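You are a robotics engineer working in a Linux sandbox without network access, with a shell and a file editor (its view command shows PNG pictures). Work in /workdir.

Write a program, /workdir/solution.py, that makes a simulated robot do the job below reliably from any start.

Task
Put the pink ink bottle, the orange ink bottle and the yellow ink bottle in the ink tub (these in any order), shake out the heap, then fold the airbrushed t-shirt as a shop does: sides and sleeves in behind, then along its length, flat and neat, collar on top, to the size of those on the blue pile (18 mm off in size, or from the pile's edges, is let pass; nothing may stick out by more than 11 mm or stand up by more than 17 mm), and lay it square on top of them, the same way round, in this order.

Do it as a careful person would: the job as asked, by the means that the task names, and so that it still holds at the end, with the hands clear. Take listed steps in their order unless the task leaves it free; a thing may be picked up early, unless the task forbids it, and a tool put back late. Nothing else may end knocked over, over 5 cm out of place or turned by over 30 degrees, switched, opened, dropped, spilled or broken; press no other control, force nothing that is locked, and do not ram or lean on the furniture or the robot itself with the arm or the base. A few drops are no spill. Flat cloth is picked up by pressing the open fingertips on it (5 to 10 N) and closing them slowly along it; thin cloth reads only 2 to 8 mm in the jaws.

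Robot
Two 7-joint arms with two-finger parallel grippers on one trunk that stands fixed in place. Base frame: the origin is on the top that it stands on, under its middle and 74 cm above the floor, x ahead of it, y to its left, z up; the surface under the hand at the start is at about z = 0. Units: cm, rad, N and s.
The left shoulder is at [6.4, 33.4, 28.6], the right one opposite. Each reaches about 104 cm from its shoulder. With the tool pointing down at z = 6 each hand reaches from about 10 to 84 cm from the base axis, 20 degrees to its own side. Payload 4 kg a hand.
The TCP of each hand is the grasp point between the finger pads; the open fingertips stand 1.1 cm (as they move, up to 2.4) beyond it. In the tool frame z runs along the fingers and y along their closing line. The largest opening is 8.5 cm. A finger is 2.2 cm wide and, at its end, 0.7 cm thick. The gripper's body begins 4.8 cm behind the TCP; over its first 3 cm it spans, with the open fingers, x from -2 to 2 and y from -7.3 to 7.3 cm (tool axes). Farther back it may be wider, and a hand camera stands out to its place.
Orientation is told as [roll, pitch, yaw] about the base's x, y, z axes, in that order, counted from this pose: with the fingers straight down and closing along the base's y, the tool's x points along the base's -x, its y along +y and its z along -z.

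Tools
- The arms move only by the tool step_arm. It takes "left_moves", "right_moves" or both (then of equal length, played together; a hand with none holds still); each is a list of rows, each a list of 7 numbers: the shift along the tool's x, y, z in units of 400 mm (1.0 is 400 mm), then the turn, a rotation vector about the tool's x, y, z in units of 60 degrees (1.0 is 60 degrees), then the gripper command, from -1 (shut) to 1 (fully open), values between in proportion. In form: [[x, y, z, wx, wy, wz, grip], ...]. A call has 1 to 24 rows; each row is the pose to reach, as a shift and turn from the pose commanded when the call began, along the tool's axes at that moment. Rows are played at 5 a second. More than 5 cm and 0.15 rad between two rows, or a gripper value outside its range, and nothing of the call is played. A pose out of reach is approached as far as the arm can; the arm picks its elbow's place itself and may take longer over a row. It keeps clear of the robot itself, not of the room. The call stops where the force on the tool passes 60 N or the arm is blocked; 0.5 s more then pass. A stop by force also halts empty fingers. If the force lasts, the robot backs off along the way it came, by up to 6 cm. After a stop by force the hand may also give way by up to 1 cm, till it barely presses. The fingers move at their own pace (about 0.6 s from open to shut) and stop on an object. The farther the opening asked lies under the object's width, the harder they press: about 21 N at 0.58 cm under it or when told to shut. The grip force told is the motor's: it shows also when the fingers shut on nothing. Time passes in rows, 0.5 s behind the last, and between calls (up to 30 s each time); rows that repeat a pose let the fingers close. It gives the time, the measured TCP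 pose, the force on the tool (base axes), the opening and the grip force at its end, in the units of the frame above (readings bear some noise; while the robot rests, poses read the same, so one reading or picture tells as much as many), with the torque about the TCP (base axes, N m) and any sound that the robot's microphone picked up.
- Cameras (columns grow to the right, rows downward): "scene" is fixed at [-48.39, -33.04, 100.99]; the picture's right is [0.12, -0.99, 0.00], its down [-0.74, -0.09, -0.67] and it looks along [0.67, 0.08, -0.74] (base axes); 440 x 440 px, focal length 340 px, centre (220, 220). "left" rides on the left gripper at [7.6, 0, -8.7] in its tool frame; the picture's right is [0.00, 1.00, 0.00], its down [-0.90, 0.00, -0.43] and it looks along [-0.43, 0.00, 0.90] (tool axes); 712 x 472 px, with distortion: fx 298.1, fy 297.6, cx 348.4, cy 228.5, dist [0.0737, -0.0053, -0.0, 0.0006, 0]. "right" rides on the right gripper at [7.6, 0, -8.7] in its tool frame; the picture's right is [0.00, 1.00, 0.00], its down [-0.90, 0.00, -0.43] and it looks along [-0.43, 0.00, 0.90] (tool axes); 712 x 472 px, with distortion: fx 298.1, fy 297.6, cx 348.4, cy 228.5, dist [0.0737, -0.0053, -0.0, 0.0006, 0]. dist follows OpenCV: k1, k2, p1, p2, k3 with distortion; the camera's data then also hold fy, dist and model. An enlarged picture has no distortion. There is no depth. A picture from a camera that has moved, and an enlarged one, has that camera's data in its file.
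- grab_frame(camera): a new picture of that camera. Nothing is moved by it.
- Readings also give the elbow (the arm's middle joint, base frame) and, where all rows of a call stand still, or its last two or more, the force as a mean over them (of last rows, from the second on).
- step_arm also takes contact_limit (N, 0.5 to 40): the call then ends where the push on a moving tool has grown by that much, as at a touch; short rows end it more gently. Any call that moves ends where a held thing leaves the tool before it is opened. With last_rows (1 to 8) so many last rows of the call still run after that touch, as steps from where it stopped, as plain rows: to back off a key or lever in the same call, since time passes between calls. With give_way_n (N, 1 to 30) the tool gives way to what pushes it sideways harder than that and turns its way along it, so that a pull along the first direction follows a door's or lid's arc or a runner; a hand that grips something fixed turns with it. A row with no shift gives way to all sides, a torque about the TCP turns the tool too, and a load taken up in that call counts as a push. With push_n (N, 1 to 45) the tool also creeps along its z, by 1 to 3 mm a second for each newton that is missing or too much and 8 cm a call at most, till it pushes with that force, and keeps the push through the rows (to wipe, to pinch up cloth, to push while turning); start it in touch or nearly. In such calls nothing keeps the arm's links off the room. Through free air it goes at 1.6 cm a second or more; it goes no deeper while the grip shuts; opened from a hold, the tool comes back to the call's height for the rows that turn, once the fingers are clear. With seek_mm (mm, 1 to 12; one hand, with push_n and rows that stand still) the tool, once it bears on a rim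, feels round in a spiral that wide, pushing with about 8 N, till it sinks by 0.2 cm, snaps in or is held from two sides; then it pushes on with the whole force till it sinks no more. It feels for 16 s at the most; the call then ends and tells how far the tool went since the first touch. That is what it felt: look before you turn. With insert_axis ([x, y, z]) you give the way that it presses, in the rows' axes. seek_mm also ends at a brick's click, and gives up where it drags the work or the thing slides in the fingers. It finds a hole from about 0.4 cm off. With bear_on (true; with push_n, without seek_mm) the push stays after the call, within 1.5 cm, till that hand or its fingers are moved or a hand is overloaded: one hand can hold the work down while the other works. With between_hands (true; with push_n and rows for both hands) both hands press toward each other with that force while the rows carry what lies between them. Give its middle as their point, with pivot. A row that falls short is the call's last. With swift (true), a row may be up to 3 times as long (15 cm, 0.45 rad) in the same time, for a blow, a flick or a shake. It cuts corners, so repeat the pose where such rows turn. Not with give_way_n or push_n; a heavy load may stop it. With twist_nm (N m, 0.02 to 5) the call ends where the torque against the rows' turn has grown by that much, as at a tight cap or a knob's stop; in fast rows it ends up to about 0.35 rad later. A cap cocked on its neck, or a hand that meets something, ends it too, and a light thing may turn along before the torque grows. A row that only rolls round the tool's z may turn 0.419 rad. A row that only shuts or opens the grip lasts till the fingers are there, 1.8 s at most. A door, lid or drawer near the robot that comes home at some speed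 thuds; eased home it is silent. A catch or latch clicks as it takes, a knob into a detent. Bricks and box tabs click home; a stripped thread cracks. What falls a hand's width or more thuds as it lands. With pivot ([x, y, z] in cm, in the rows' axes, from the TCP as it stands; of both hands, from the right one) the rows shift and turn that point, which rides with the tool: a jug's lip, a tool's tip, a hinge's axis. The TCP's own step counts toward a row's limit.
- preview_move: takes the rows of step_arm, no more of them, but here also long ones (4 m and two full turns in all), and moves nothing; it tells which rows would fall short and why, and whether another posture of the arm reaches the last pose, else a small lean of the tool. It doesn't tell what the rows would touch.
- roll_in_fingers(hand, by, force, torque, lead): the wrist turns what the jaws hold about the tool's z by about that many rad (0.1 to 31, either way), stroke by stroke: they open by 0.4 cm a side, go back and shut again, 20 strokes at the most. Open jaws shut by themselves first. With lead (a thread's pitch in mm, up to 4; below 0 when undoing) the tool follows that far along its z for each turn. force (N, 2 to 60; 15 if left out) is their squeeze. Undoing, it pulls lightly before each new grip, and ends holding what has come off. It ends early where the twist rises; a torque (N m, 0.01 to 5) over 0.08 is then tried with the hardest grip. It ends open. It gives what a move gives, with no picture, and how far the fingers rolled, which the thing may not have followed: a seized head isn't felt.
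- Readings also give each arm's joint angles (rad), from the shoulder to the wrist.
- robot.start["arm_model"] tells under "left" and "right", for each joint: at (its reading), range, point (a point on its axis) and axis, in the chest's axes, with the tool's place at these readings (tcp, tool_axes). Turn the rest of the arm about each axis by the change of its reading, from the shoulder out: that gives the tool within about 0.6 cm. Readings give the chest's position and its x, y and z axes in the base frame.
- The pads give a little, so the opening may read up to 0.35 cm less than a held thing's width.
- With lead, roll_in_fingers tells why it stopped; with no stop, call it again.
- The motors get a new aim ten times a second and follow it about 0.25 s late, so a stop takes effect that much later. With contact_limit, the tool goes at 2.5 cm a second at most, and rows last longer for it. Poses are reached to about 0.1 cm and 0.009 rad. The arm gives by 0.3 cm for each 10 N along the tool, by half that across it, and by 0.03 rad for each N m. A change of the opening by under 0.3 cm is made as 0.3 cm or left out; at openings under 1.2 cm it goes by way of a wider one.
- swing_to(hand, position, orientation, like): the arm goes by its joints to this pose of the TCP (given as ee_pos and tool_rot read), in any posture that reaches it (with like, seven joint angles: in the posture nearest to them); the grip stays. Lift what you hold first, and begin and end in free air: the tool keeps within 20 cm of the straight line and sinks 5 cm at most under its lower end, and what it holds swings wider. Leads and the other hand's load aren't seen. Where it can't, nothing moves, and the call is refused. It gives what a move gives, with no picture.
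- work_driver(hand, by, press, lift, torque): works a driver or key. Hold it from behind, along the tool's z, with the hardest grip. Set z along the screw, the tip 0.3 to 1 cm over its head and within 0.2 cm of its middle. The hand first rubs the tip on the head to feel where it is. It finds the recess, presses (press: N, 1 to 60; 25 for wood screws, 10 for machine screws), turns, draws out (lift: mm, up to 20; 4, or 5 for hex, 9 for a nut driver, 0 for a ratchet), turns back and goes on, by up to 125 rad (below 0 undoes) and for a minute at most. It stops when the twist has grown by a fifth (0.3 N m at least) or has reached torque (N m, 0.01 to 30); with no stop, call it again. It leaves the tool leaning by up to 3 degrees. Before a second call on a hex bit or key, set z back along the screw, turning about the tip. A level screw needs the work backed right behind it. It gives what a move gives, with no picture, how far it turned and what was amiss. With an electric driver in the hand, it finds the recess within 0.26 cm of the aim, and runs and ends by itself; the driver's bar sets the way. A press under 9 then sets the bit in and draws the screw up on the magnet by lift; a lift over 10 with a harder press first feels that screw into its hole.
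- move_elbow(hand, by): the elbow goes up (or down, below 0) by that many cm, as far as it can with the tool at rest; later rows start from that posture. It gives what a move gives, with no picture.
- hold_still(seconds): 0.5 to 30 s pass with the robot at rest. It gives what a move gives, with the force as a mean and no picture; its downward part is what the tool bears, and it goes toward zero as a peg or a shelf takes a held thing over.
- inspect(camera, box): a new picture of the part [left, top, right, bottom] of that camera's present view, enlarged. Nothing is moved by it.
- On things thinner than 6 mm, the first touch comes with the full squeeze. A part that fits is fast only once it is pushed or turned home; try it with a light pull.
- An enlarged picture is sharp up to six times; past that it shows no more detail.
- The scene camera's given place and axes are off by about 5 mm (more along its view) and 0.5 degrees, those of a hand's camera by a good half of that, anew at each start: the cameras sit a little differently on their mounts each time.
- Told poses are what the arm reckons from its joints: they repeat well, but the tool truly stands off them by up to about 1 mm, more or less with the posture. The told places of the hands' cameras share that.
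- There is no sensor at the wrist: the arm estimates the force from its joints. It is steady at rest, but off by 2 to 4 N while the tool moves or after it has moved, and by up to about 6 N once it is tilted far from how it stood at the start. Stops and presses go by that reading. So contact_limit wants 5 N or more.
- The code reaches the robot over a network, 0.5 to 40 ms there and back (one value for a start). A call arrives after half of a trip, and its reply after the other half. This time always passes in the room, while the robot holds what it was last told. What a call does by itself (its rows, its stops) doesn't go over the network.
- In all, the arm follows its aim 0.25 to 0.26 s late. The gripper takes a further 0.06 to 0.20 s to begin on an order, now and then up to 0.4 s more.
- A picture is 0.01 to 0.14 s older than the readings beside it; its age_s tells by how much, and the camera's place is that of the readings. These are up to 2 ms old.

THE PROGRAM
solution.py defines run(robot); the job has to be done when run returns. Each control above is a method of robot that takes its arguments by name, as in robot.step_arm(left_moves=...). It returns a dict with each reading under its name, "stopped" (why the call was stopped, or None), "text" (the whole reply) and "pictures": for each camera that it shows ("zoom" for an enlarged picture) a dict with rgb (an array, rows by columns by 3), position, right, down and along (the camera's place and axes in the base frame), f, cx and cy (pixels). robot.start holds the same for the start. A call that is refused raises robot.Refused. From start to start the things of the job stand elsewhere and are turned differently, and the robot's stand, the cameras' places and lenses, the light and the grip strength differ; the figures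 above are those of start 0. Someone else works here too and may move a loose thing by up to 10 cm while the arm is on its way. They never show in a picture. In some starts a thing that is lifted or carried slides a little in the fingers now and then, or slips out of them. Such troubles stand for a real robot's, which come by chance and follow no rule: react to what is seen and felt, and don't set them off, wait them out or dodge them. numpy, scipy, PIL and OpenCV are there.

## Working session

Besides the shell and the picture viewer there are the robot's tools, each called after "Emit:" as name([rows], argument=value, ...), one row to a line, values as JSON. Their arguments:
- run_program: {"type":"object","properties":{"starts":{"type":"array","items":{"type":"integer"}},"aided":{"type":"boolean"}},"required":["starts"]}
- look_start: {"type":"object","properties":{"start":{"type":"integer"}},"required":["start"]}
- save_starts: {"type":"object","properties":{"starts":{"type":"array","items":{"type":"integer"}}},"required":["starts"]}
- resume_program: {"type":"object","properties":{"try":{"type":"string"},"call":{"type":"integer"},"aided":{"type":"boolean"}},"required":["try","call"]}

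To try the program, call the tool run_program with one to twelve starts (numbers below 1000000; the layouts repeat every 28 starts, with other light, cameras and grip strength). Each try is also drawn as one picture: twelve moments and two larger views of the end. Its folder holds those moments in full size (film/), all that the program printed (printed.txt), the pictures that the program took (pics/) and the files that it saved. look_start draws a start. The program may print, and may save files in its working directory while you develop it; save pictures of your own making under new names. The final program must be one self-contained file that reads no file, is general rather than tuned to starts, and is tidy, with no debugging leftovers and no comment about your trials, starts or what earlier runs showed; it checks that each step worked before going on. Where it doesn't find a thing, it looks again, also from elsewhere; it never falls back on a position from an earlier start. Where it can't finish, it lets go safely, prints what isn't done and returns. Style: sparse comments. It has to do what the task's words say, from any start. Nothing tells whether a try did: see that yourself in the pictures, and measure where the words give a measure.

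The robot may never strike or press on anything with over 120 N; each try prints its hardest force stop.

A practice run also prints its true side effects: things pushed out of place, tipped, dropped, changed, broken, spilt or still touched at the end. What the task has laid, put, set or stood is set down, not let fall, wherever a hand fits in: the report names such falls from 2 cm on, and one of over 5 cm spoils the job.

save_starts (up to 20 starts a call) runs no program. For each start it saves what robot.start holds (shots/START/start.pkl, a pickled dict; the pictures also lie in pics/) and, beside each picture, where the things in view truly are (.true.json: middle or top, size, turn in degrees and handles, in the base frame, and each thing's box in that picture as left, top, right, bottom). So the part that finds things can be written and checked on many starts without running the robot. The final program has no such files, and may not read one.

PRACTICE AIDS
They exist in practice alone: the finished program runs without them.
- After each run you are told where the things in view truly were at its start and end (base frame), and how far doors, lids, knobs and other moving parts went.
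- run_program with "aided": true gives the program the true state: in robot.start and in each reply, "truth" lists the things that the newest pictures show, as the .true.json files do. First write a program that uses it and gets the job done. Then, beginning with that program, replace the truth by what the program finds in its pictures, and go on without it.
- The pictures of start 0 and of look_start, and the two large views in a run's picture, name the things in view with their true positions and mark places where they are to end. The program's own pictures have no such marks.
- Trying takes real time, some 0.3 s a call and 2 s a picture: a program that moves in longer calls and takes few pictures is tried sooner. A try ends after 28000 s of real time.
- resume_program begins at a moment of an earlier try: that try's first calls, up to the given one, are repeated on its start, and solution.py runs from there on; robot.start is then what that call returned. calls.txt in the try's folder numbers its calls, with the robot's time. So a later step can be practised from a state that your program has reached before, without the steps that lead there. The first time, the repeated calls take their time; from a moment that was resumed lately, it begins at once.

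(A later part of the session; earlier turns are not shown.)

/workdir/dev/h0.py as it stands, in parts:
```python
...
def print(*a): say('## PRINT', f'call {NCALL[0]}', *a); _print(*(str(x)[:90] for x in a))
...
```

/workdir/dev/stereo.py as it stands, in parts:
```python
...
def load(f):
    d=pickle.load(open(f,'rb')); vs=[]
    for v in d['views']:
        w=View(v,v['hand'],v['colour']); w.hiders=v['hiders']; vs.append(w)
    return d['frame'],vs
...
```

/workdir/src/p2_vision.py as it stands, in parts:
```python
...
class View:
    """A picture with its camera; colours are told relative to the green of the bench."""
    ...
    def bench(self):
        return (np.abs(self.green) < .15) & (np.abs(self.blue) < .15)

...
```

View /tmp/a52.png

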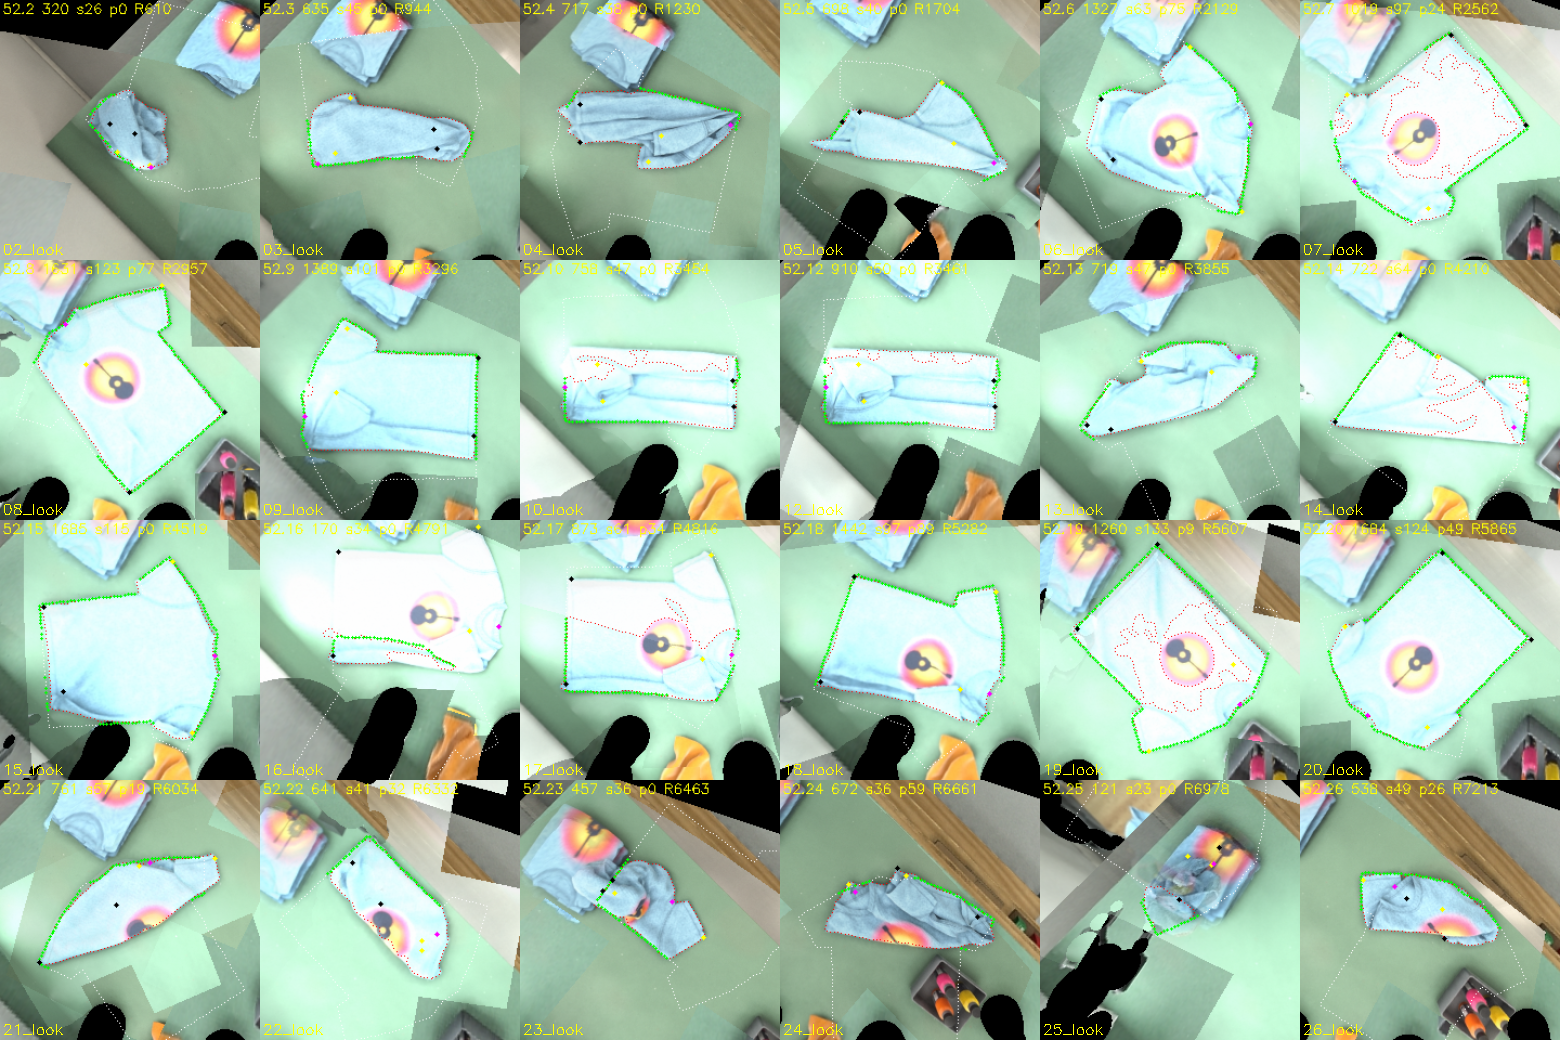

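```bash
cd /workdir; ls runs/029_start52/pics | wc -l; ls runs/029_start52/pics | head -20; python - <<'E'
import glob,cv2,numpy as np
for s in (28,29,30,31,32,35,36,38,41,45,48,52):
    fs=sorted(glob.glob(f'/workdir/runs/029_start{s}/pics/*.png'))
    o={}
    for f in fs:
        cam=f.split('_')[-1][:-4]
        im=cv2.imread(f); o.setdefault(cam,[]).append(((im.min(-1)>244).mean(),(im[...,0]>250).mean(),(im[...,1]>250).mean()))
    print(s,{k:(len(v),np.round(np.max(v,0),2).tolist(), np.round(np.median(v,0),2).tolist()) for k,v in o.items()})
E
cat src/p3*
```

```text
194
000_left.json
000_left.png
000_right.json
000_right.png
000_scene.json
000_scene.png
003_left.json
003_left.png
004_right.json
004_right.png
007_right.json
007_right.png
016_left.json
016_left.png
021_left.json
021_left.png
030_left.json
030_left.png
033_right.json
033_right.png
28 {'left': (30, [0.05, 0.08, 0.05], [0.0, 0.01, 0.01]), 'right': (23, [0.0, 0.0, 0.0], [0.0, 0.0, 0.0]), 'scene': (10, [0.0, 0.0, 0.0], [0.0, 0.0, 0.0])}
29 {'left': (46, [0.0, 0.01, 0.01], [0.0, 0.0, 0.0]), 'right': (46, [0.0, 0.01, 0.0], [0.0, 0.0, 0.0]), 'scene': (28, [0.0, 0.0, 0.0], [0.0, 0.0, 0.0])}
30 {'left': (32, [0.02, 0.07, 0.02], [0.0, 0.01, 0.0]), 'right': (22, [0.0, 0.02, 0.02], [0.0, 0.0, 0.0]), 'scene': (13, [0.01, 0.0, 0.0], [0.0, 0.0, 0.0])}
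31 {'left': (34, [0.0, 0.0, 0.0], [0.0, 0.0, 0.0]), 'right': (16, [0.01, 0.02, 0.01], [0.0, 0.0, 0.0]), 'scene': (10, [0.01, 0.04, 0.02], [0.01, 0.03, 0.01])}
32 {'left': (28, [0.03, 0.21, 0.03], [0.0, 0.01, 0.0]), 'right': (36, [0.05, 0.3, 0.05], [0.01, 0.04, 0.01]), 'scene': (14, [0.0, 0.0, 0.0], [0.0, 0.0, 0.0])}
35 {'left': (35, [0.0, 0.0, 0.01], [0.0, 0.0, 0.0]), 'right': (26, [0.0, 0.0, 0.01], [0.0, 0.0, 0.0]), 'scene': (16, [0.0, 0.0, 0.0], [0.0, 0.0, 0.0])}
36 {'left': (26, [0.2, 0.14, 0.71], [0.01, 0.01, 0.35]), 'right': (4, [0.0, 0.0, 0.0], [0.0, 0.0, 0.0]), 'scene': (1, [0.0, 0.0, 0.0], [0.0, 0.0, 0.0])}
38 {'left': (64, [0.0, 0.0, 0.0], [0.0, 0.0, 0.0]), 'right': (36, [0.01, 0.01, 0.01], [0.0, 0.0, 0.0]), 'scene': (30, [0.0, 0.0, 0.0], [0.0, 0.0, 0.0])}
41 {'left': (22, [0.07, 0.03, 0.09], [0.0, 0.0, 0.0]), 'right': (14, [0.01, 0.02, 0.02], [0.0, 0.0, 0.0]), 'scene': (8, [0.01, 0.01, 0.01], [0.0, 0.0, 0.0])}
45 {'left': (25, [0.0, 0.0, 0.0], [0.0, 0.0, 0.0]), 'right': (36, [0.0, 0.0, 0.0], [0.0, 0.0, 0.0]), 'scene': (14, [0.0, 0.0, 0.0], [0.0, 0.0, 0.0])}
48 {'left': (34, [0.01, 0.01, 0.0], [0.0, 0.0, 0.0]), 'right': (17, [0.03, 0.1, 0.01], [0.0, 0.0, 0.0]), 'scene': (10, [0.03, 0.02, 0.02], [0.01, 0.01, 0.01])}
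52 {'left': (37, [0.05, 0.12, 0.05], [0.0, 0.0, 0.0]), 'right': (35, [0.43, 0.5, 0.71], [0.08, 0.19, 0.33]), 'scene': (25, [0.02, 0.06, 0.02], [0.01, 0.03, 0.01])}

# ---------------------------------------------------------------- moving and looking

class Script(dict):
    """Rows of states for one or both hands, built up piece by piece."""

    def __init__(self, start):
        super().__init__({hand: np.zeros((0, 7)) for hand in start})
        self.last = {hand: np.array(s, float) for hand, s in start.items()}

    def to(self, keys, step=4.6, turn=.135):
        keys = {hand: np.vstack([self.last[hand], keys[hand]]) for hand in self}
        for hand, rows in subdivide(keys, step, turn).items():
            self[hand], self.last[hand] = np.vstack([self[hand], rows]), rows[-1]
        return self

    def by(self, shift=(0., 0., 0.), z=None, opening=None, step=4.6):
        return self.to({hand: changed(s, shift, z, opening) for hand, s in self.last.items()}, step)

    def wait(self, rows):
        for _ in range(rows):
            self.by()
        return self


class Rig:
    """The robot: keeps track of what each hand was told, and plans its moves through free air."""

    def __init__(self, robot):
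        self.robot, self.reading = robot, dict(robot.start)
        self.aim, self.colours, self.room, self.posts = {}, {}, None, {}
        for hand in HANDS:
            self.aim[hand] = self.measured(hand)

    def measured(self, hand):
        r = self.reading
        axes = Rotation.from_euler('xyz', r[hand + '_tool_rot']).as_matrix() * [-1, 1, -1]
        position = np.array(r[hand + '_ee_pos'], float)
        if hand in self.aim:
            near, opening = self.aim[hand][3], self.aim[hand][6]
        else:
            near = azimuth(hand, position) - .8 * JOINT_SIGN[hand][6] * r[hand + '_joint angles'][6]
            opening = min(self.width(hand), OPEN)
        return state_of(position, axes, near, opening)

    def width(self, hand):
        return self.reading[hand + '_width']

    def force(self, hand):
        return np.array(self.reading[hand + '_force'], float)

    def call(self, tool, **arguments):
        reply = getattr(self.robot, tool)(**arguments)
        self.reading.update(reply)
        return reply

    def script(self, *hands):
        return Script({hand: self.aim[hand] for hand in hands})

    def balls(self, hand):
        return arm_balls(hand, self.aim[hand], np.array(self.reading[hand + '_elbow'], float))

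    def play(self, rows, **options):
        """Plays the hands' rows; returns why they were stopped, or None."""
        scale = 3 if options.get('swift') else 1
        while len(next(iter(rows.values()))):
            rows, moves = self.script(*rows).to(rows, 4.9 * scale, .145 * scale), {}
            for hand in rows:
                now, axes = rows[hand][:24], tool_axes(self.aim[hand])
                turn = Rotation.from_matrix(axes.T @ tool_axes(now)).as_rotvec()
                moves[hand + '_moves'] = np.hstack([(now[:, :3] - self.aim[hand][:3]) @ axes / 40, turn / (np.pi / 3),
                                                    np.clip(2 * now[:, 6:] / OPEN - 1, -1, 1)]).tolist()
            stopped = self.call('step_arm', **moves, **options)['stopped']
            done = len(now)
            if stopped:
                done = 1 + sum(norm(r[:24, :3] - self.reading[hand + '_ee_pos']) for hand, r in rows.items()).argmin()
            for hand in rows:
                self.aim[hand] = rows[hand][done - 1].copy()
                error = self.measured(hand) - self.aim[hand]
                if stopped or 'push_n' in options or norm(error[:3]) > 1.2 or norm(error[3:6]) > .06:
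                    self.aim[hand] += error
                elif self.aim[hand][2] > 8 and self.aim[hand][6] > 3:
                    self.aim[hand] += .5 * error
            if stopped and 'left the tool' not in stopped:
                if 'arm was blocked' in stopped:
                    self.lift_elbows(rows)
                return stopped
            if stopped and min(self.aim[hand][6] for hand in rows) < 1:
                raise Slipped(stopped)
            rows = {hand: r[done:] for hand, r in rows.items()}
        return None

    def lift_elbows(self, hands):
        for hand in hands:
            if posture(hand, self.aim[hand])[1][4, 2] > self.reading[hand + '_elbow'][2] + 4:
                self.call('move_elbow', hand=hand, by=25.)

    def margin(self, rows, ignore=(), alone=False, drift=False):
        """Row by row, the least margin of the moving hands, with their elbows up or drifting as they will."""
        arms = {hand: follow(hand, self.reading[hand + '_joint angles'], r) if drift else posture(hand, r)[1:]
                for hand, r in rows.items()}
        gaps = [np.minimum(slack, self.room.clearance(hand, balls, ignore)) for hand, (balls, slack) in arms.items()]
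        if not alone:
            gaps.append(arm_gap(*(arms[hand][0] if hand in arms else self.balls(hand) for hand in HANDS)))
        return np.min(gaps, 0)

    def astray(self, rows, ignore):
        """The rows at which an elbow would have drifted toward something."""
        astray = self.margin(rows, ignore, drift=True) < np.minimum(self.margin(rows, ignore), 3.) - 1.
        for hand, r in rows.items():
            elbows = posture(hand, r)[1][3:, 4]
            astray[3:] |= (norm(elbows[:, :2] - SHOULDER[hand][:2]) < UPRIGHT) & (self.room.wall_gap(elbows) < 20)
        return astray

    def skim(self, rows, ignore=()):
        """Plays rows along the bench for as long as the elbows keep clear."""
        total, done = len(next(iter(rows.values()))), 0
        while done < total:
            rest = {hand: r[done:done + 24] for hand, r in rows.items()}
            astray = self.astray(rest, ignore)
            count = max(astray.argmax() - 1, 3 * (done == 0)) if astray.any() else min(len(astray), 20)
            if count < 1:
                break
            stopped = self.play({hand: r[:count] for hand, r in rest.items()})
            if stopped:
                self.play(self.script(*rows).by((0, 0, 9), opening=OPEN))
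                raise Failed(stopped)
            done += count

    def glide(self, rows, ignore=()):
        """Plays rows through free air, pausing to lift an elbow that would drift into something."""
        while len(next(iter(rows.values()))):
            astray = self.astray(rows, ignore)
            count = len(astray)
            if astray.any():
                aloft = np.flatnonzero(np.min([r[:, 2] for r in rows.values()], 0) > 8)
                before = aloft[aloft < astray.argmax() - 1]
                count = 1 + (before[-1] if len(before) else astray.argmax() + 1)
            stopped = self.play({hand: r[:count] for hand, r in rows.items()})
            if stopped:
                raise Failed(stopped)
            rows = {hand: r[count:] for hand, r in rows.items()}
            if count < len(astray):
                for hand in rows:
                    self.settle(hand, 2.5)

    def settle(self, hand, allowed=5.):
        """Brings a wandering elbow back up."""
        joints, balls, _ = posture(hand, self.aim[hand])
        twisted = np.abs(joints - self.reading[hand + '_joint angles']).max() > 1.2 and abs(joints[5]) > .4
        if self.aim[hand][2] > 8 and (twisted or norm(balls[4] - self.reading[hand + '_elbow']) > allowed):
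            self.swing(hand, self.aim[hand])

    def let_go(self, hand, low=3.5):
        """Lowers what the hand may still hold, opens it and takes it up."""
        try:
            if self.aim[hand][6] < 1:
                self.play(self.script(hand).wait(2))
            if self.aim[hand][6] < 1 and self.width(hand) > .15 and self.aim[hand][2] > low:
                self.play(self.script(hand).by(z=min(self.aim[hand][2], low + 11)))
                self.play(self.script(hand).by(z=low, step=.5), contact_limit=7)
        except Slipped:
            pass
        self.play(self.script(hand).by(opening=max(self.aim[hand][6], 5.)).wait(2)
                  .by(z=max(self.aim[hand][2], low + 12)).by(opening=OPEN))

    def unwind(self):
        """Rolls each hand until its camera faces away from its shoulder, the middle of the wrist's range."""
        keys = {}
        for hand in HANDS:
            keys[hand] = self.aim[hand].copy()
            keys[hand][3], keys[hand][6] = azimuth(hand, keys[hand]), OPEN
        self.play(self.script(*HANDS).to(keys))

    def way(self, hand, goal, other, floor=0., ignore=()):
        """The shortest way to a state that clears the room and the other arm's balls, and its margin."""
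        start = self.aim[hand]
        ends = self.room.margin(hand, np.array([start, goal]), other, ignore)
        need, best = min(2.5, ends.min() - .2), None
        lowest = max(floor, min(start[2], goal[2]) + 3, 10.)
        options = [[goal]] if min(start[2], goal[2]) >= max(floor, 10.) else []
        for radius in (None, 52., 62.):
            for z in (lowest, max(lowest, 20.), max(lowest, 30.), max(lowest, 42.)):
                a, b = changed(start, z=max(start[2], z)), changed(goal, z=max(goal[2], z))
                a[6] = goal[6] if start[6] > goal[6] > 3 else start[6]
                options.append(np.vstack([arc(hand, a, b, radius), goal]))
        for refit in (False, True):
            for keys in options[::3] if refit else options:
                if refit:
                    keys = fit_leans(self.room, hand, np.vstack([start, keys]), (0, -1), other, ignore)[0][1:]
                script = Script({hand: start}).to({hand: keys})
                margin = self.room.margin(hand, script[hand], other, ignore).min()
                score = 30 * min(margin - need, 0) - len(script[hand])
                if best is None or score > best[0]:
                    best = score, script, margin
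            if best[2] >= need:
                break
        return best[1], best[2] - min(need, 0.)

    def travel(self, hand, goal, floor=0., ignore=(), sight=None, gap=1.):
        """Takes a hand to a state through free air; the other arm first makes room if it has to."""
        script, margin = self.way(hand, goal, self.balls(OTHER[hand]), floor, ignore)
        if margin < gap or sight is not None:
            alone, free = self.way(hand, goal, None, floor, ignore)
            if self.make_room(OTHER[hand], (alone if free > margin + .5 else script)[hand], sight):
                script, margin = self.way(hand, goal, self.balls(OTHER[hand]), floor, ignore)
        if margin < -.5:
            raise Failed(f'the {hand} arm finds no clear way')
        self.glide(script, ignore)
        if norm(self.aim[hand][:3] - goal[:3]) > 1 and self.aim[hand][2] > 8:
            self.swing(hand, goal)
        if norm(self.aim[hand][:3] - goal[:3]) > 1:
            raise Failed(f'the {hand} arm did not get there')

    def swing(self, hand, goal):
        orientation = Rotation.from_matrix(tool_axes(goal) * [-1, 1, -1]).as_euler('xyz')
        try:
            self.call('swing_to', hand=hand, position=goal[:3].tolist(), orientation=orientation.tolist(),
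                      like=posture(hand, goal)[0].tolist())
        except self.robot.Refused:
            return
        self.aim[hand] = self.measured(hand)

    def posts_of(self, hand):
        """Clear states high over the bench, to look from or to wait at."""
        if hand not in self.posts:
            az, r, z, out, side, roll = product(np.arange(-2.4, 2.5, .2), [34, 43, 52, 61, 70, 79], [26, 38, 50, 62, 72],
                                                [.1, .4, .7, 1.], [-.4, 0, .4], [-1.6, -.8, 0, .8, 1.6]).T
            e = heading(az)
            posts = state(SHOULDER[hand][:2] + r[:, None] * e, z, az + roll, out[:, None] * e + side[:, None] * perp(e))
            posts = posts[self.room.bench.distance(posts) < 12]
            self.posts[hand] = posts[self.room.margin(hand, posts) > 4]
        return self.posts[hand]

    def effort(self, hand, states):
        d = states - self.aim[hand]
        return np.maximum(norm(d[..., :3]), 33 * norm(d[..., 3:6]))

    def make_room(self, hand, rows, sight=None):
        """Moves an idle hand off the other arm's rows and its lines of sight; says whether it had to."""
        busy = posture(OTHER[hand], rows[np.linspace(0, len(rows) - 1, min(len(rows), 14)).astype(int)])[1]

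        def room_left(balls):
            gap = np.min([arm_gap(balls, b) for b in busy], 0)
            if sight is not None:
                gap = np.minimum(gap, (norm(balls[..., 3:, None, :] - sight) - BALL_RADII[3:, None]).min((-1, -2)))
            return gap

        if room_left(self.balls(hand)) > 3:
            return False
        posts = self.posts_of(hand)
        posts = posts[np.abs(posts[:, 3] - azimuth(hand, posts)) < .1][::2]
        score = np.minimum(room_left(posture(hand, posts)[1]), 12) - .03 * self.effort(hand, posts)
        for goal in posts[np.argsort(-score)[:40:4]]:
            script, margin = self.way(hand, changed(goal, opening=OPEN * (self.aim[hand][6] > 1)), self.balls(OTHER[hand]))
            if margin > 0:
                self.glide(script)
                self.settle(hand)
                return True
        return False

    def view(self, camera, picture=None):
        picture = picture or self.call('grab_frame', camera=camera)['pictures'][camera]
        view = View(picture, camera if camera in HANDS else None, self.colours.get(camera))
        self.colours[camera] = view.bench_colour
        hiders = [MAST, [[-2, 0, 6, 8.5]]]
        for hand in HANDS:
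            balls = np.column_stack([self.balls(hand), BALL_RADII])
            hiders += [balls[:5] if hand == camera else balls, [[*SHOULDER[hand][:2], z, 5.8] for z in range(2, 27, 6)]]
        view.hiders = np.concatenate(hiders)
        return view

    def sight(self, hand, posts, points):
        """How well each point is seen from each post: 0 if hidden, more if near and from above."""
        axes = tool_axes(posts)
        eye = posts[:, :3] + axes @ CAMERA_AT
        d = points - eye[:, None]
        local = d @ (axes @ CAMERA_AXES.T)
        x, y = (local[..., i] / np.maximum(local[..., 2], 1e-3) for i in (0, 1))
        seen = (local[..., 2] > 0) & (np.abs(x) < 1.) & (y > -.68) & ((y < .09) | ((np.abs(x) < .25) & (y < .48)))
        length = norm(d)
        for foot, radius in [(SHOULDER[h][:2], 8.) for h in HANDS] + [(np.array([-2., 0.]), 5.)]:
            t = np.clip(((foot - eye[:, None, :2]) * d[..., :2]).sum(-1) / (norm(d[..., :2]) ** 2 + 1e-6), 0, 1)
            nearest = eye[:, None] + t[..., None] * d
            seen &= (norm(nearest[..., :2] - foot) > radius) | (t > .97)
        return seen * (d[..., 2] / length) ** 2 * (50 / length) ** .5

    def look(self, points, hands=HANDS, avoid=(), apart=.17):
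        """Goes where the points are best seen from, that angle apart from the views to avoid, and returns the view."""
        options = []
        for hand in hands:
            posts = self.posts_of(hand)
            sight = self.sight(hand, posts, points)
            score = (sight > 0).mean(1) * 2 + sight.mean(1) - .0012 * self.effort(hand, posts)
            bearings = unit(posts[:, :3] + tool_axes(posts) @ CAMERA_AT - points.mean(0))
            for view in avoid:
                score -= 1.5 * apart * (norm(bearings - unit(view.position - points.mean(0))) < apart)
            options += [(score[i], hand, posts[i]) for i in np.argsort(-score)[:12:3]]
        for _, hand, post in sorted(options, key=lambda option: -option[0]):
            eye = post[:3] + tool_axes(post) @ CAMERA_AT
            some = points[np.linspace(0, len(points) - 1, min(len(points), 12)).astype(int)]
            try:
                self.travel(hand, post, sight=np.linspace(eye, some, 8).reshape(-1, 3))
            except Failed:
                continue
            return self.view(hand)
        raise Failed('no place to look from')

    def survey(self, views, thorough):
        """Adds views from both hands until every part of the bench has been seen about that well."""
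        half = self.room.bench.size / 2
        spots = at_height(to_world(self.room.bench.frame, product(np.linspace(-half[0] - 3, half[0] + 3, 24),
                                                                 np.linspace(2 - half[1], half[1] - 2, 11))), 0.)
        spots = spots[self.room.free(spots, 9) > 1]
        known = np.zeros(len(spots))
        for _ in range(5):
            options = []
            for hand in HANDS:
                posts = self.posts_of(hand)[::3]
                gain = np.maximum(np.minimum(self.sight(hand, posts, spots), thorough) - known, 0).mean(1)
                gain -= .0002 * self.effort(hand, posts)
                options += [(gain[i], hand, posts[i]) for i in np.argsort(-gain)[:9:3]]
            for gain, hand, post in sorted(options, key=lambda option: -option[0]):
                if gain < .012:
                    return
                try:
                    self.travel(hand, post)
                except Failed:
                    continue
                views.append(self.view(hand))
                known = np.maximum(known, self.sight(hand, post[None], spots)[0] * views[-1].sees(spots))
                break
```

```bash
cd /workdir; python - <<'E'
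import glob,cv2,numpy as np
fs=sorted(glob.glob('/workdir/runs/029_start52/pics/*_right.png'))
L=[(f,cv2.imread(f)) for f in fs]
L=sorted(L,key=lambda x:-(x[1].min(-1)>244).mean())
ims=[]
for f,im in L[:18:2]:
    im=cv2.resize(im,None,fx=.75,fy=.75,interpolation=cv2.INTER_AREA); cv2.putText(im,f[-13:],(2,14),0,.5,(0,0,255),1); ims.append(im)
cv2.imwrite('/tmp/a.png',np.vstack([np.hstack(ims[i:i+3]) for i in (0,3,6)]))
E
cat /tmp/pipeA.txt /tmp/pipeB.txt | cut -c1-200
```

```text
== 0 init 68s L [126.  64.] R [60. 64.] work (56,28,-99) ('right', 'left') {'l1': 4.4, 'l-1': 4.5, 'r1': 6.0, 'r-1': 4.8} -1.2
 open (150,30,172) fold1 10.4 (151,24,180) run 41 side 3.7 strip>(127,24,-180)>(122,28,120)>(116,36,10) len 3.0 packet>(128,38,10)>(114,38,80) onto 2.6 turn 0.0 15s
 open (104,39,-12) fold1 10.5 (111,24,0) run 41 side 4.9 strip>(135,24,-0)>(116,36,10) len 3.0 packet>(128,38,10)>(114,38,80) onto 2.6 turn 0.0 15s
== 14 init 74s L [65.4 10.6] R [112.1  57.3] work (39,56,-71) ('left', 'right') {'l1': 4.5, 'l-1': 6.0, 'r1': 6.0, 'r-1': 5.0} -1.3
 open (33,58,-8) fold1 10.6 (32,64,-10) run 41 side 4.3 strip>(56,60,-10)>(51,52,100) len 3.5 packet>(49,64,100)>(71,62,80) onto 1.8 turn 0.5 12s
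 open (82,59,178) fold1 10.7 (79,56,170) run 41 side 5.7 strip>(55,61,170) len 3.7 packet>(43,63,170)>(71,62,80) onto 1.8 turn 0.5 10s
```

View /tmp/a.png

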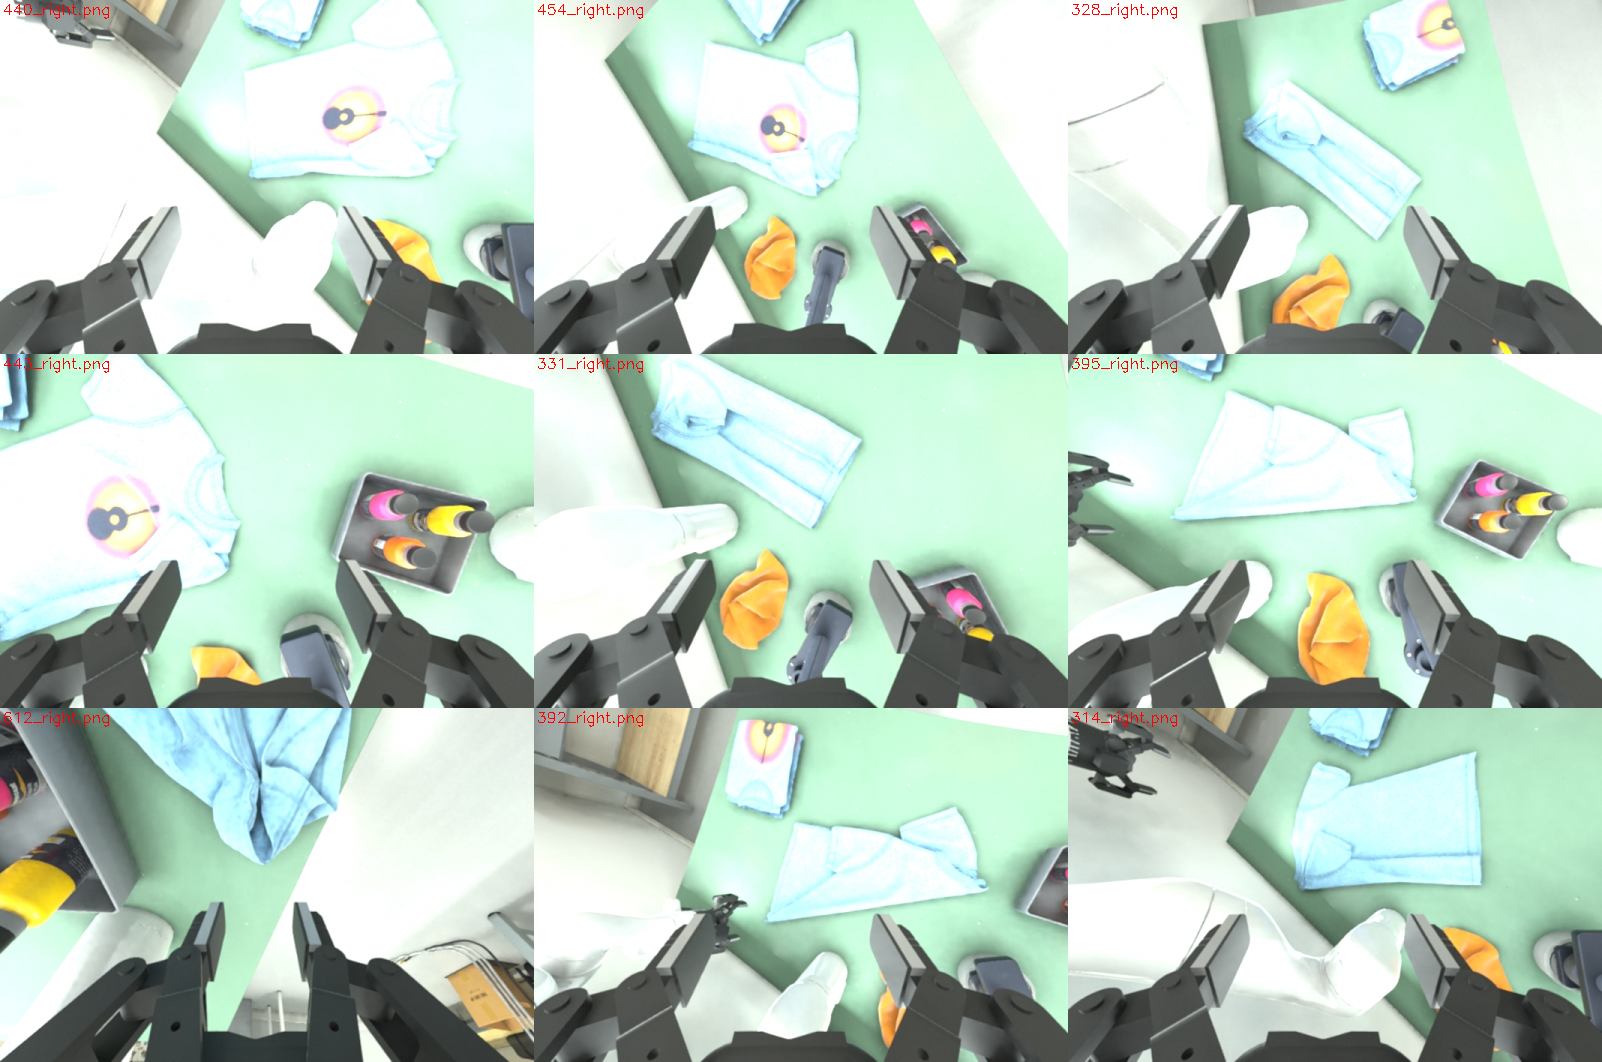

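```bash
cd /workdir; cat src/p4*
```

```text
# ---------------------------------------------------------------- the things on the bench

TUB_SIZE, TUB_HEIGHT = np.array([15., 13.]), 4.5
PILE_SIZE, PILE_HEIGHT = np.array([23., 21.]), 4.1  # the size only starts the search
BOTTLE_RADIUS, BOTTLE_HEIGHT = 1.8, 9.9


def standing(xy):
    return Block([*xy, 0], [0, 0], BOTTLE_HEIGHT + .4, BOTTLE_RADIUS)


def find_tub(room, views, near):
    grid = Grid(near, 16, .3)
    evidence = np.minimum(*(Mosaic(grid, views, z)(lambda view: 1. * view.grey() - view.bench()) for z in (.3, TUB_HEIGHT)))
    evidence[room.bench.distance(grid.xy) > 0] = 0
    tub, match = fit_rectangle(grid, evidence, TUB_SIZE, TUB_HEIGHT)
    return tub if match > .4 else None


def find_pile(views, near, height=PILE_HEIGHT):
    """The top shirt of the pile, its frame pointing from the print to the collar, and how clearly it was seen."""
    grid = Grid(near, 24, .25)
    mosaic = Mosaic(grid, views, height - 1.4)
    cloth = mosaic(lambda view: np.maximum(view.shirt(), ~view.bench() & (view.light < 4.2)))
    pile, match = fit_rectangle(grid, (2 * cloth - 1) * mosaic.seen, PILE_SIZE, height + .2, True)
    printed = (mosaic(View.inked) > .5) & (pile.distance(grid.xy) < 0)
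    if grid.area(printed) < 25:
        return pile, 0.
    quarters = np.round(wrap(angle(pile.xy - grid.xy[printed].mean(0)) - pile.frame[2]) / (np.pi / 2))
    pile.frame[2] += quarters * np.pi / 2
    pile.size = pile.size[::-1] if quarters % 2 else pile.size
    return pile, match


def find_things(room, views):
    """Enters the pile, the heap, the tub and the rags in the room; returns what was not found."""
    grid = Grid(room.bench.corners(), 2, .5)
    mosaic, on_bench = Mosaic(grid, views, 2.), room.bench.distance(grid.xy) < 1
    blue = grid.opened((mosaic(View.shirt_blue) > .7) & on_bench, 1.)
    inked = (mosaic(View.inked) > .5) & on_bench
    shirts = []
    for part in grid.parts(grid.opened(blue | inked, 2.5), 70):
        if grid.area(part & blue) > 100:
            shirts.append(part)
        else:
            whole = ndimage.binary_dilation(part, iterations=12, mask=inked)
            room.things[f'rag {len(room.things)}'] = Lump(grid.outline(whole), 5.5)
    piles = [find_pile(views, grid.xy[part].mean(0)) for part in shirts]
    if piles and max(match for _, match in piles) > .4:
        room.things['pile'] = max(piles, key=lambda found: found[1])[0]
        heaps = [part for part in shirts if room.things['pile'].distance(grid.xy[part].mean(0)) > 0]
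        if heaps:
            room.things['heap'] = Lump(grid.outline(heaps[0]), 9.)
    grey = np.minimum(mosaic(View.grey), 1 - 4 * mosaic(View.bench)) > .5
    for part in grid.parts(grid.opened(grey & (room.bench.distance(grid.xy) < -3), 2.), 50):
        tub = find_tub(room, views, grid.xy[part].mean(0))
        if tub:
            room.things['tub'] = tub
            break
    spot_bottles(room, views, INKS)
    return [name for name in ('pile', 'heap', 'tub', *INKS) if name not in room.things]


def ink_spot(room, view, ink):
    """The pixel in the middle of a bottle's coloured body, or None."""
    _, _, stats, pixels = cv2.connectedComponentsWithStats(view.inked(ink).astype(np.uint8))
    coloured = [thing for name, thing in room.things.items() if name.startswith(('pile', 'heap', 'rag'))]
    spots = []
    for i in 1 + np.argsort(-stats[1:, 4])[:8]:
        point, low = at_height(view.ground(pixels[i], 5.), 5.), view.ground(pixels[i], 3.)
        area = stats[i, 4] * (norm(point - view.position) / view.focal[0]) ** 2
        around = point + np.array([[1.5, 0, 0], [-1.5, 0, 0], [0, 1.5, 0], [0, -1.5, 0]])
        if (2.5 < area < 28 and view.sees(around).all() and room.bench.distance(point) < 0
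                and all(thing.distance(low) > 1.5 for thing in coloured)):
            astray = min(room.things[ink].distance(point), 12.) if ink in room.things else 0.
            spots.append((area - .7 * astray, i))
    return pixels[max(spots)[1]] if spots else None


def spot_bottles(room, views, inks):
    """Enters each bottle, as standing, where its best view shows it; returns the inks that were seen."""
    seen = []
    for ink in inks:
        places, quality = [], []
        for view in views:
            pixel = ink_spot(room, view, ink)
            if pixel is not None:
                xy = view.ground(pixel, 5.)
                places.append(xy + .5 * unit(xy - view.position[:2]))
                quality.append(view.ray(pixel)[2] ** 4 * 20 / view.position[2])
        if places:
            votes = (norm(np.array(places)[:, None] - places) < 4).sum(1)
            room.things[ink] = standing(places[np.argmax(votes + quality)])
            seen.append(ink)
    return seen


def look_round(rig):
    """Maps the bench and everything on it."""
    views = [rig.view(camera, rig.robot.start['pictures'][camera]) for camera in ('scene', *HANDS)]
    rig.room = Room(*find_bench(views))
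    rig.unwind()
    views += [rig.view(hand) for hand in HANDS]
    for thorough in (.55, .9, 1.3):
        rig.survey(views, thorough)
        rig.room, rig.posts = Room(*find_bench(views)), {}
        missing = find_things(rig.room, views)
        if not missing:
            return
    raise Failed('not found: ' + ', '.join(missing))


# ---------------------------------------------------------------- the bottles

BOTTLE_LEANS = np.arange(-7, 9) * np.pi / 20
BOTTLE_HOLD, HOVER = 7., 13.


def stands(bottle):
    return bottle.height > BOTTLE_HEIGHT


def outside_tub(room):
    return [ink for ink in INKS if ink not in room.things or room.things['tub'].distance(room.things[ink].xy) > -1]


def standing_near(room, xy, reach):
    return [ink for ink in INKS if ink in room.things and stands(room.things[ink]) and norm(room.things[ink].xy - xy) < reach]


def tub_spots(room):
    """The places in the tub for the remaining bottles that leave most room between all of them."""
    spots = to_world(room.things['tub'].frame, product(np.linspace(-3.6, 3.6, 5), [-2.6, 0., 2.6]))
    remaining, gaps = outside_tub(room), norm(spots[:, None] - spots) - BOTTLE_RADIUS
    np.fill_diagonal(gaps, np.min([room.things[ink].distance(spots) for ink in INKS if ink not in remaining] + [gaps.max(1)], 0))
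    return spots[max(map(list, itertools.combinations(range(len(spots)), len(remaining))), key=lambda i: gaps[i][:, i].min())]


def bench_spots(room, near):
    spots = near + product(np.arange(-32, 33, 8), np.arange(-32, 33, 8))
    return spots[np.argsort(.05 * norm(spots - near) - np.minimum(room.free(spots), 11))[:10]]


def best_holds(room, hand, options, ignore, give=0.):
    """For each lean, the score and the state of the best of its options; by the give they may come nearer to low things."""
    low = [name for name, thing in room.things.items() if thing.height < 6]
    margin = np.min([room.margin(hand, options, ignore=ignore) + give, room.margin(hand, options, ignore=[*ignore, *low]),
                     room.margin(hand, changed(options, (0, 0, HOVER)))], 0)
    score = np.minimum(margin, 4) + 4 * np.minimum(margin - 1, 0) - .3 * np.abs(options[..., 3] - azimuth(hand, options))
    return score.max(1), options[np.arange(len(options)), score.argmax(1)]


def upright_holds(room, hand, spots, opening, ignore=()):
    """The best holds on a bottle that stands on one of these spots."""
    xy = np.repeat(spots, 35, 0)
    yaw = azimuth(hand, xy) + np.tile(np.linspace(-2.6, 2.6, 35), len(spots))
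    return best_holds(room, hand, state(xy, BOTTLE_HOLD, yaw, BOTTLE_LEANS[:, None, None] * heading(yaw), opening), ignore)


def lying_holds(room, hand, ink):
    """The best holds on a lying bottle: it is taken aslant, so that the lean the other way stands it up."""
    bottle, opening = room.things[ink], 5.4
    along, slant, roll = heading(bottle.frame[2]), np.pi / 2 - np.abs(BOTTLE_LEANS), np.linspace(-.34, .34, 5)
    square = state(bottle.xy, 0., bottle.frame[2] + np.pi * (BOTTLE_LEANS < 0), -slant[:, None] * along)
    axes = rot(roll * along[0], roll * along[1], 0) @ tool_axes(square)[:, None]
    lowest = np.max([np.abs(axes[..., 2, :]) @ [1.1, gap / 2 + .7, tip_length(gap)] for gap in (2 * BOTTLE_RADIUS, opening)], 0)
    back = (lowest + .15 - BOTTLE_RADIUS) / np.maximum(-axes[..., 2, 2], .3)
    position = at_height(bottle.xy - np.cos(slant)[:, None, None] * along, BOTTLE_RADIUS) - back[..., None] * axes[..., 2]
    score, holds = best_holds(room, hand, state_of(position, axes, azimuth(hand, bottle.xy), opening), (ink,), 3.5)
    return score - 99 * (slant > 1.15), holds


def plan_bottle(room):
    """The bottle to move next, the hand, its lean, its hold, and the spot on the bench if it has to be stood up first."""
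    options = []
    for hand, ink in itertools.product(HANDS, outside_tub(room)):
        bottle = room.things[ink]
        ease, takes = upright_holds(room, hand, [bottle.xy], 6., (ink,)) if stands(bottle) else lying_holds(room, hand, ink)
        put_ease, puts = upright_holds(room, hand, tub_spots(room) if stands(bottle) else bench_spots(room, bottle.xy), 5.)
        score = ease + put_ease - 2 * np.abs(BOTTLE_LEANS)
        lean = score.argmax()
        options.append((score[lean], ink, hand, lean, takes[lean], None if stands(bottle) else puts[lean]))
    score, *plan = max(options, key=lambda option: option[0])
    note('bottle plan', score, *plan)
    if score < -15:
        raise Failed('no hand can move the bottles')
    return plan


def upright(ink, views, body):
    """Where a standing bottle would best account for a coloured body about there, and how well (2 at the most)."""
    xy, score = body + product(np.arange(-3, 3.1, .25), np.arange(-3, 3.1, .25)), 0.

    def share(view, layer, turns, radius, z):
        around = heading(angle(view.position[:2] - body) + np.array(turns))
        return view.sample(layer, at_height(xy[:, None] + radius * around, z)).mean(1) / len(views)

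    for view in views:
        black, inked = view.grey() & (view.light < np.median(view.light)), view.inked(ink)
        score += (share(view, black, range(6), .8, BOTTLE_HEIGHT) + share(view, inked, [-1.4, -.7, 0, .7, 1.4], 1.55, 6.4)
                  - .5 * share(view, black | inked, [-1.6, -2.4, 3.1, 2.4, 1.6], 2.3, 8.5))
    weight = np.exp(20 * (score - score.max()))
    return weight @ xy / weight.sum(), score.max()


def lying(ink, views, body):
    """The lying bottle whose coloured body is about there; its frame points to the cap."""
    options = product(np.arange(-1, 1.1, .25), np.arange(-1, 1.1, .25), np.arange(60) * np.pi / 30)
    frames = shifted(options + [*body, 0], [-.8, 0])

    def share(layer_of, along, across):
        points = at_height(to_world(frames[:, None], product(along, across)), BOTTLE_RADIUS)
        return sum(view.sample(layer_of(view), points).mean(1) for view in views)

    score = (share(lambda view: view.inked(ink), [-4.5, -.2, .6, 1.4], [-1.2, 0, 1.2])
             - share(View.bench, np.arange(-4.6, 4.7, 1.15), [-1.1, 0, 1.1])
             + share(View.bench, np.arange(-4, 4.1), [-2.4, 2.4]) + .5 * share(View.bench, [-5.7, 5.7], [-1, 0, 1]))
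    weight = np.exp(25 * (score - score.max()))
    return Block([*weight @ frames[:, :2] / weight.sum(), angle(weight @ heading(frames[:, 2]))], [BOTTLE_HEIGHT - 2, 1.6],
                 2 * BOTTLE_RADIUS, 1.)


def find_bottle(rig, ink, near):
    """Looks for a bottle from two sides, which tells whether it stands or lies."""
    room, sightings, views = rig.room, [], []
    for reach in (10, 10, 22, 40, 40, 70):
        points = at_height(near + reach * product([-1, 0, 1], [-1, 0, 1]), 3.)
        view = rig.look(points[room.bench.distance(points) < 3], avoid=views, apart=.6)
        views.append(view)
        pixel = ink_spot(room, view, ink)
        if pixel is not None:
            sightings.append((view, pixel))
            near = view.ground(pixel, 4.)
        if len(sightings) == 2:
            break
    else:
        raise Failed(f'the {ink} bottle is not in sight')
    views = [view for view, _ in sightings]
    xy, fit = upright(ink, views, np.mean([view.ground(pixel, 5.) for view, pixel in sightings], 0))
    if fit > (1.2 if room.things['tub'].distance(xy) < 0 else 1.45):
        room.things[ink] = standing(xy)
    else:
        room.things[ink] = lying(ink, views, np.mean([view.ground(pixel, 2.) for view, pixel in sightings], 0))
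    note('bottle', rig, ink, [fit])


def find_tub_again(rig):
    """Looks at the tub with an empty hand, and updates it and the bottles in it; returns the inks that were seen."""
    room, views = rig.room, []
    old, hands = room.things['tub'], [hand for hand in HANDS if rig.aim[hand][6] > 3]
    for reach in (11, 20, 30):
        around = at_height(old.xy + reach * product([-1, 0, 1], [-1, 0, 1]), 2.)
        views.append(rig.look(around, hands, views, .4))
        tub = find_tub(room, views, old.xy)
        if tub and (len(views) > 1 or norm(tub.xy - old.xy) < 2):
            break
    if not tub:
        raise Failed('the tub is not in sight')
    inside = [ink for ink in INKS if ink not in outside_tub(room) and stands(room.things[ink])]
    turned = [*tub.xy, old.frame[2] + wrap(4 * (tub.frame[2] - old.frame[2])) / 4]
    room.things.update({ink: standing(to_world(turned, to_local(old.frame, room.things[ink].xy))) for ink in inside}, tub=tub)
    note('tub', rig, old.frame, tub.frame)
    return spot_bottles(room, views, standing_near(room, tub.xy, 13.))


def tub_unmoved(rig, hand):
    """Whether a hand that holds a bottle over the tub sees it where it was."""
    view, old = rig.view(hand), rig.room.things['tub']
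    view.hiders = np.vstack([view.hiders, [[*changed(rig.aim[hand], (0, 0, z))[:3], 2.3] for z in (-6, -4, -2, 0, 2)]])
    tub = find_tub(rig.room, [view], old.xy)
    note('tub held', rig, old.frame, tub and tub.frame)
    return tub is not None and norm(tub.xy - old.xy) < 1.5


def take_bottle(rig, ink, hand, take):
    """Picks a bottle up; False if things are not where they were."""
    room = rig.room
    rig.travel(hand, changed(take, (0, 0, HOVER), opening=OPEN), floor=18.)
    before = {name: room.things[name] for name in INKS}
    if stands(before[ink]):
        seen = spot_bottles(room, [rig.view(hand)], standing_near(room, before[ink].xy, 12.))
        if ink not in seen:
            find_bottle(rig, ink, before[ink].xy)
        if ink not in seen or any(norm(room.things[name].xy - before[name].xy) > 2 for name in seen):
            return False
        take = changed(take, room.things[ink].xy - take[:2])
    rig.settle(hand)
    ready = changed(take, (0, 0, 5.) if stands(before[ink]) else -4 * tool_axes(take)[:, 2] + [0, 0, 1.])
    rig.play(rig.script(hand).to({hand: ready}, 3.))
    for limit in (10, 7):
        if norm(rig.aim[hand][:3] - take[:3]) > .7:
            rig.play(rig.script(hand).to({hand: take}, .5), contact_limit=limit)
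    if norm(rig.aim[hand][:3] - take[:3]) < 1.5:
        rig.play(rig.script(hand).by(opening=0.).wait(3))
    if abs(rig.width(hand) - 2 * BOTTLE_RADIUS) > .6:
        raise Failed(f'the {ink} bottle was missed')
    del room.things[ink]
    rig.play(rig.script(hand).to({hand: changed(ready, opening=0.)}, 2.).by(z=BOTTLE_HOLD + HOVER, step=3.))
    return True


def set_bottle(rig, ink, hand, put, highest):
    """Lowers the held bottle till it stands, and lets go; False if it meets something with the hand higher than that."""
    rig.settle(hand)
    rig.play(rig.script(hand).to({hand: changed(put, (0, 0, 10.5), opening=0.)}))
    if rig.play(rig.script(hand).by(z=highest, step=.5), contact_limit=8):
        rig.play(rig.script(hand).by(z=BOTTLE_HOLD + HOVER))
        return False
    rig.play(rig.script(hand).by(z=4.4, step=.4), contact_limit=6)
    rig.play(rig.script(hand).by(opening=5.).wait(2).by(z=BOTTLE_HOLD + HOVER).by(opening=OPEN).wait(2))
    rig.room.things[ink] = standing(put[:2])
    if not spot_bottles(rig.room, [rig.view(hand)], [ink]) or norm(rig.room.things[ink].xy - put[:2]) > 2.2:
        find_bottle(rig, ink, put[:2])
    return True


def carry_bottle(rig, ink, hand, lean, put):
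    """Stands the held bottle on the bench at that state or, without one, in the tub."""
    room, sure = rig.room, put is not None
    for _ in range(4):
        goal = upright_holds(room, hand, tub_spots(room), 5.)[1][lean] if put is None else put
        rig.travel(hand, changed(goal, (0, 0, HOVER), opening=0.), floor=BOTTLE_HOLD + HOVER)
        if (sure or tub_unmoved(rig, hand)) and set_bottle(rig, ink, hand, goal, BOTTLE_HOLD + (6. if sure else 3.2)):
            return
        find_tub_again(rig)
        sure = True
    raise Failed(f'the {ink} bottle could not be set down')


def tidy_bottles(rig):
    room = rig.room
    for _ in range(16):
        if not outside_tub(room):
            seen = find_tub_again(rig)
            for ink in INKS:
                if ink not in seen or ink in outside_tub(room):
                    find_bottle(rig, ink, room.things['tub'].xy)
            if not outside_tub(room):
                return
        ink, hand, lean, take, put = plan_bottle(room)
        try:
            if take_bottle(rig, ink, hand, take):
                carry_bottle(rig, ink, hand, lean, put)
        except Failed as trouble:
            print('Looking for the bottle again:', trouble)
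            near = room.things[ink].xy if ink in room.things else rig.aim[hand][:2].copy()
            rig.let_go(hand, BOTTLE_HOLD)
            room.things[ink] = standing(near)
            find_bottle(rig, ink, near)
    raise Failed('the bottles are not all in the tub')
```

```bash
cd /workdir/dev; cat lib.py | head -40; cat > t_b.py <<'E'
from rep import *
import json
def pic(f):
    d=json.load(open(f.replace('.png','.json'))); d['rgb']=cv2.imread(f)[...,::-1].copy(); return d
for s in (28,29,30,31,32,35,36,38,41,45,48,52):
    o=''
    for cam in ('left','right','scene'):
        col=None; r=[]
        for f in sorted(glob.glob(f'/workdir/runs/029_start{s}/pics/*_{cam}.png'))[:14]:
            v=View(pic(f),cam if cam!='scene' else None,col); col=v.bench_colour; b=v.bench()
            if b.sum()>5000: r.append(np.median(v.rgb[b],0))
        r=np.array(r); o+=f' {cam} {np.percentile(r[:,0],[0,50,100]).round()} G {np.median(r[:,1]):.0f} B {np.median(r[:,2]):.0f} |'
    print(s,o)
E
python t_b.py; cat /workdir/runs/029_start52/pics/440_right.json
```

```text
import pickle,time,json,sys,glob,re,os,ast
def parts(*names): return ''.join(open(f'/workdir/src/{f}.py').read() for f in names)
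def pic(path):
    import cv2
    p=json.load(open(path.replace('.png','.json'))); p['rgb']=cv2.imread(path)[...,::-1].copy(); return p
28  left [118. 128. 143.] G 162 B 138 | right [ 97. 120. 127.] G 149 B 124 | scene [110. 112. 113.] G 144 B 122 |
29  left [100. 109. 115.] G 150 B 134 | right [ 94. 104. 116.] G 138 B 121 | scene [112. 113. 114.] G 148 B 128 |
30  left [115. 134. 147.] G 172 B 142 | right [103. 120. 134.] G 156 B 132 | scene [111. 113. 114.] G 143 B 121 |
31  left [112. 127. 135.] G 158 B 135 | right [127. 142. 148.] G 168 B 139 | scene [134. 138. 139.] G 177 B 153 |
32  left [135. 142. 160.] G 177 B 152 | right [ 77. 144. 159.] G 176 B 150 | scene [112. 113. 115.] G 145 B 126 |
35  left [ 97. 112. 119.] G 138 B 108 | right [108. 118. 130.] G 144 B 115 | scene [87. 88. 93.] G 117 B 96 |
36  left [183. 202. 210.] G 246 B 199 | right [125. 130. 143.] G 153 B 122 | scene [118. 118. 118.] G 145 B 113 |
38  left [ 89. 108. 118.] G 135 B 110 | right [ 98. 113. 130.] G 146 B 123 | scene [102. 105. 105.] G 135 B 110 |
41  left [112. 143. 156.] G 174 B 144 | right [118. 140. 159.] G 168 B 136 | scene [125. 127. 128.] G 159 B 133 |
45  left [ 96. 102. 115.] G 126 B 104 | right [ 90. 102. 112.] G 130 B 108 | scene [ 99. 100. 102.] G 134 B 114 |
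48  left [110. 124. 133.] G 160 B 142 | right [125. 135. 143.] G 168 B 146 | scene [114. 116. 117.] G 149 B 130 |
52  left [130. 149. 163.] G 179 B 148 | right [173. 184. 198.] G 237 B 203 | scene [141. 144. 146.] G 184 B 158 |
{"position": [19.45, 22.47, 60.14], "right": [-0.1062, -0.9156, -0.3878], "down": [-0.9943, 0.1026, 0.0302], "along": [0.0122, 0.3888, -0.9213], "f": 298.1, "cx": 348.4, "cy": 228.5, "fy": 297.6, "dist": [0.0737, -0.0053, -0.0, 0.0006, 0], "model": "radial", "age_s": 0.019}
```

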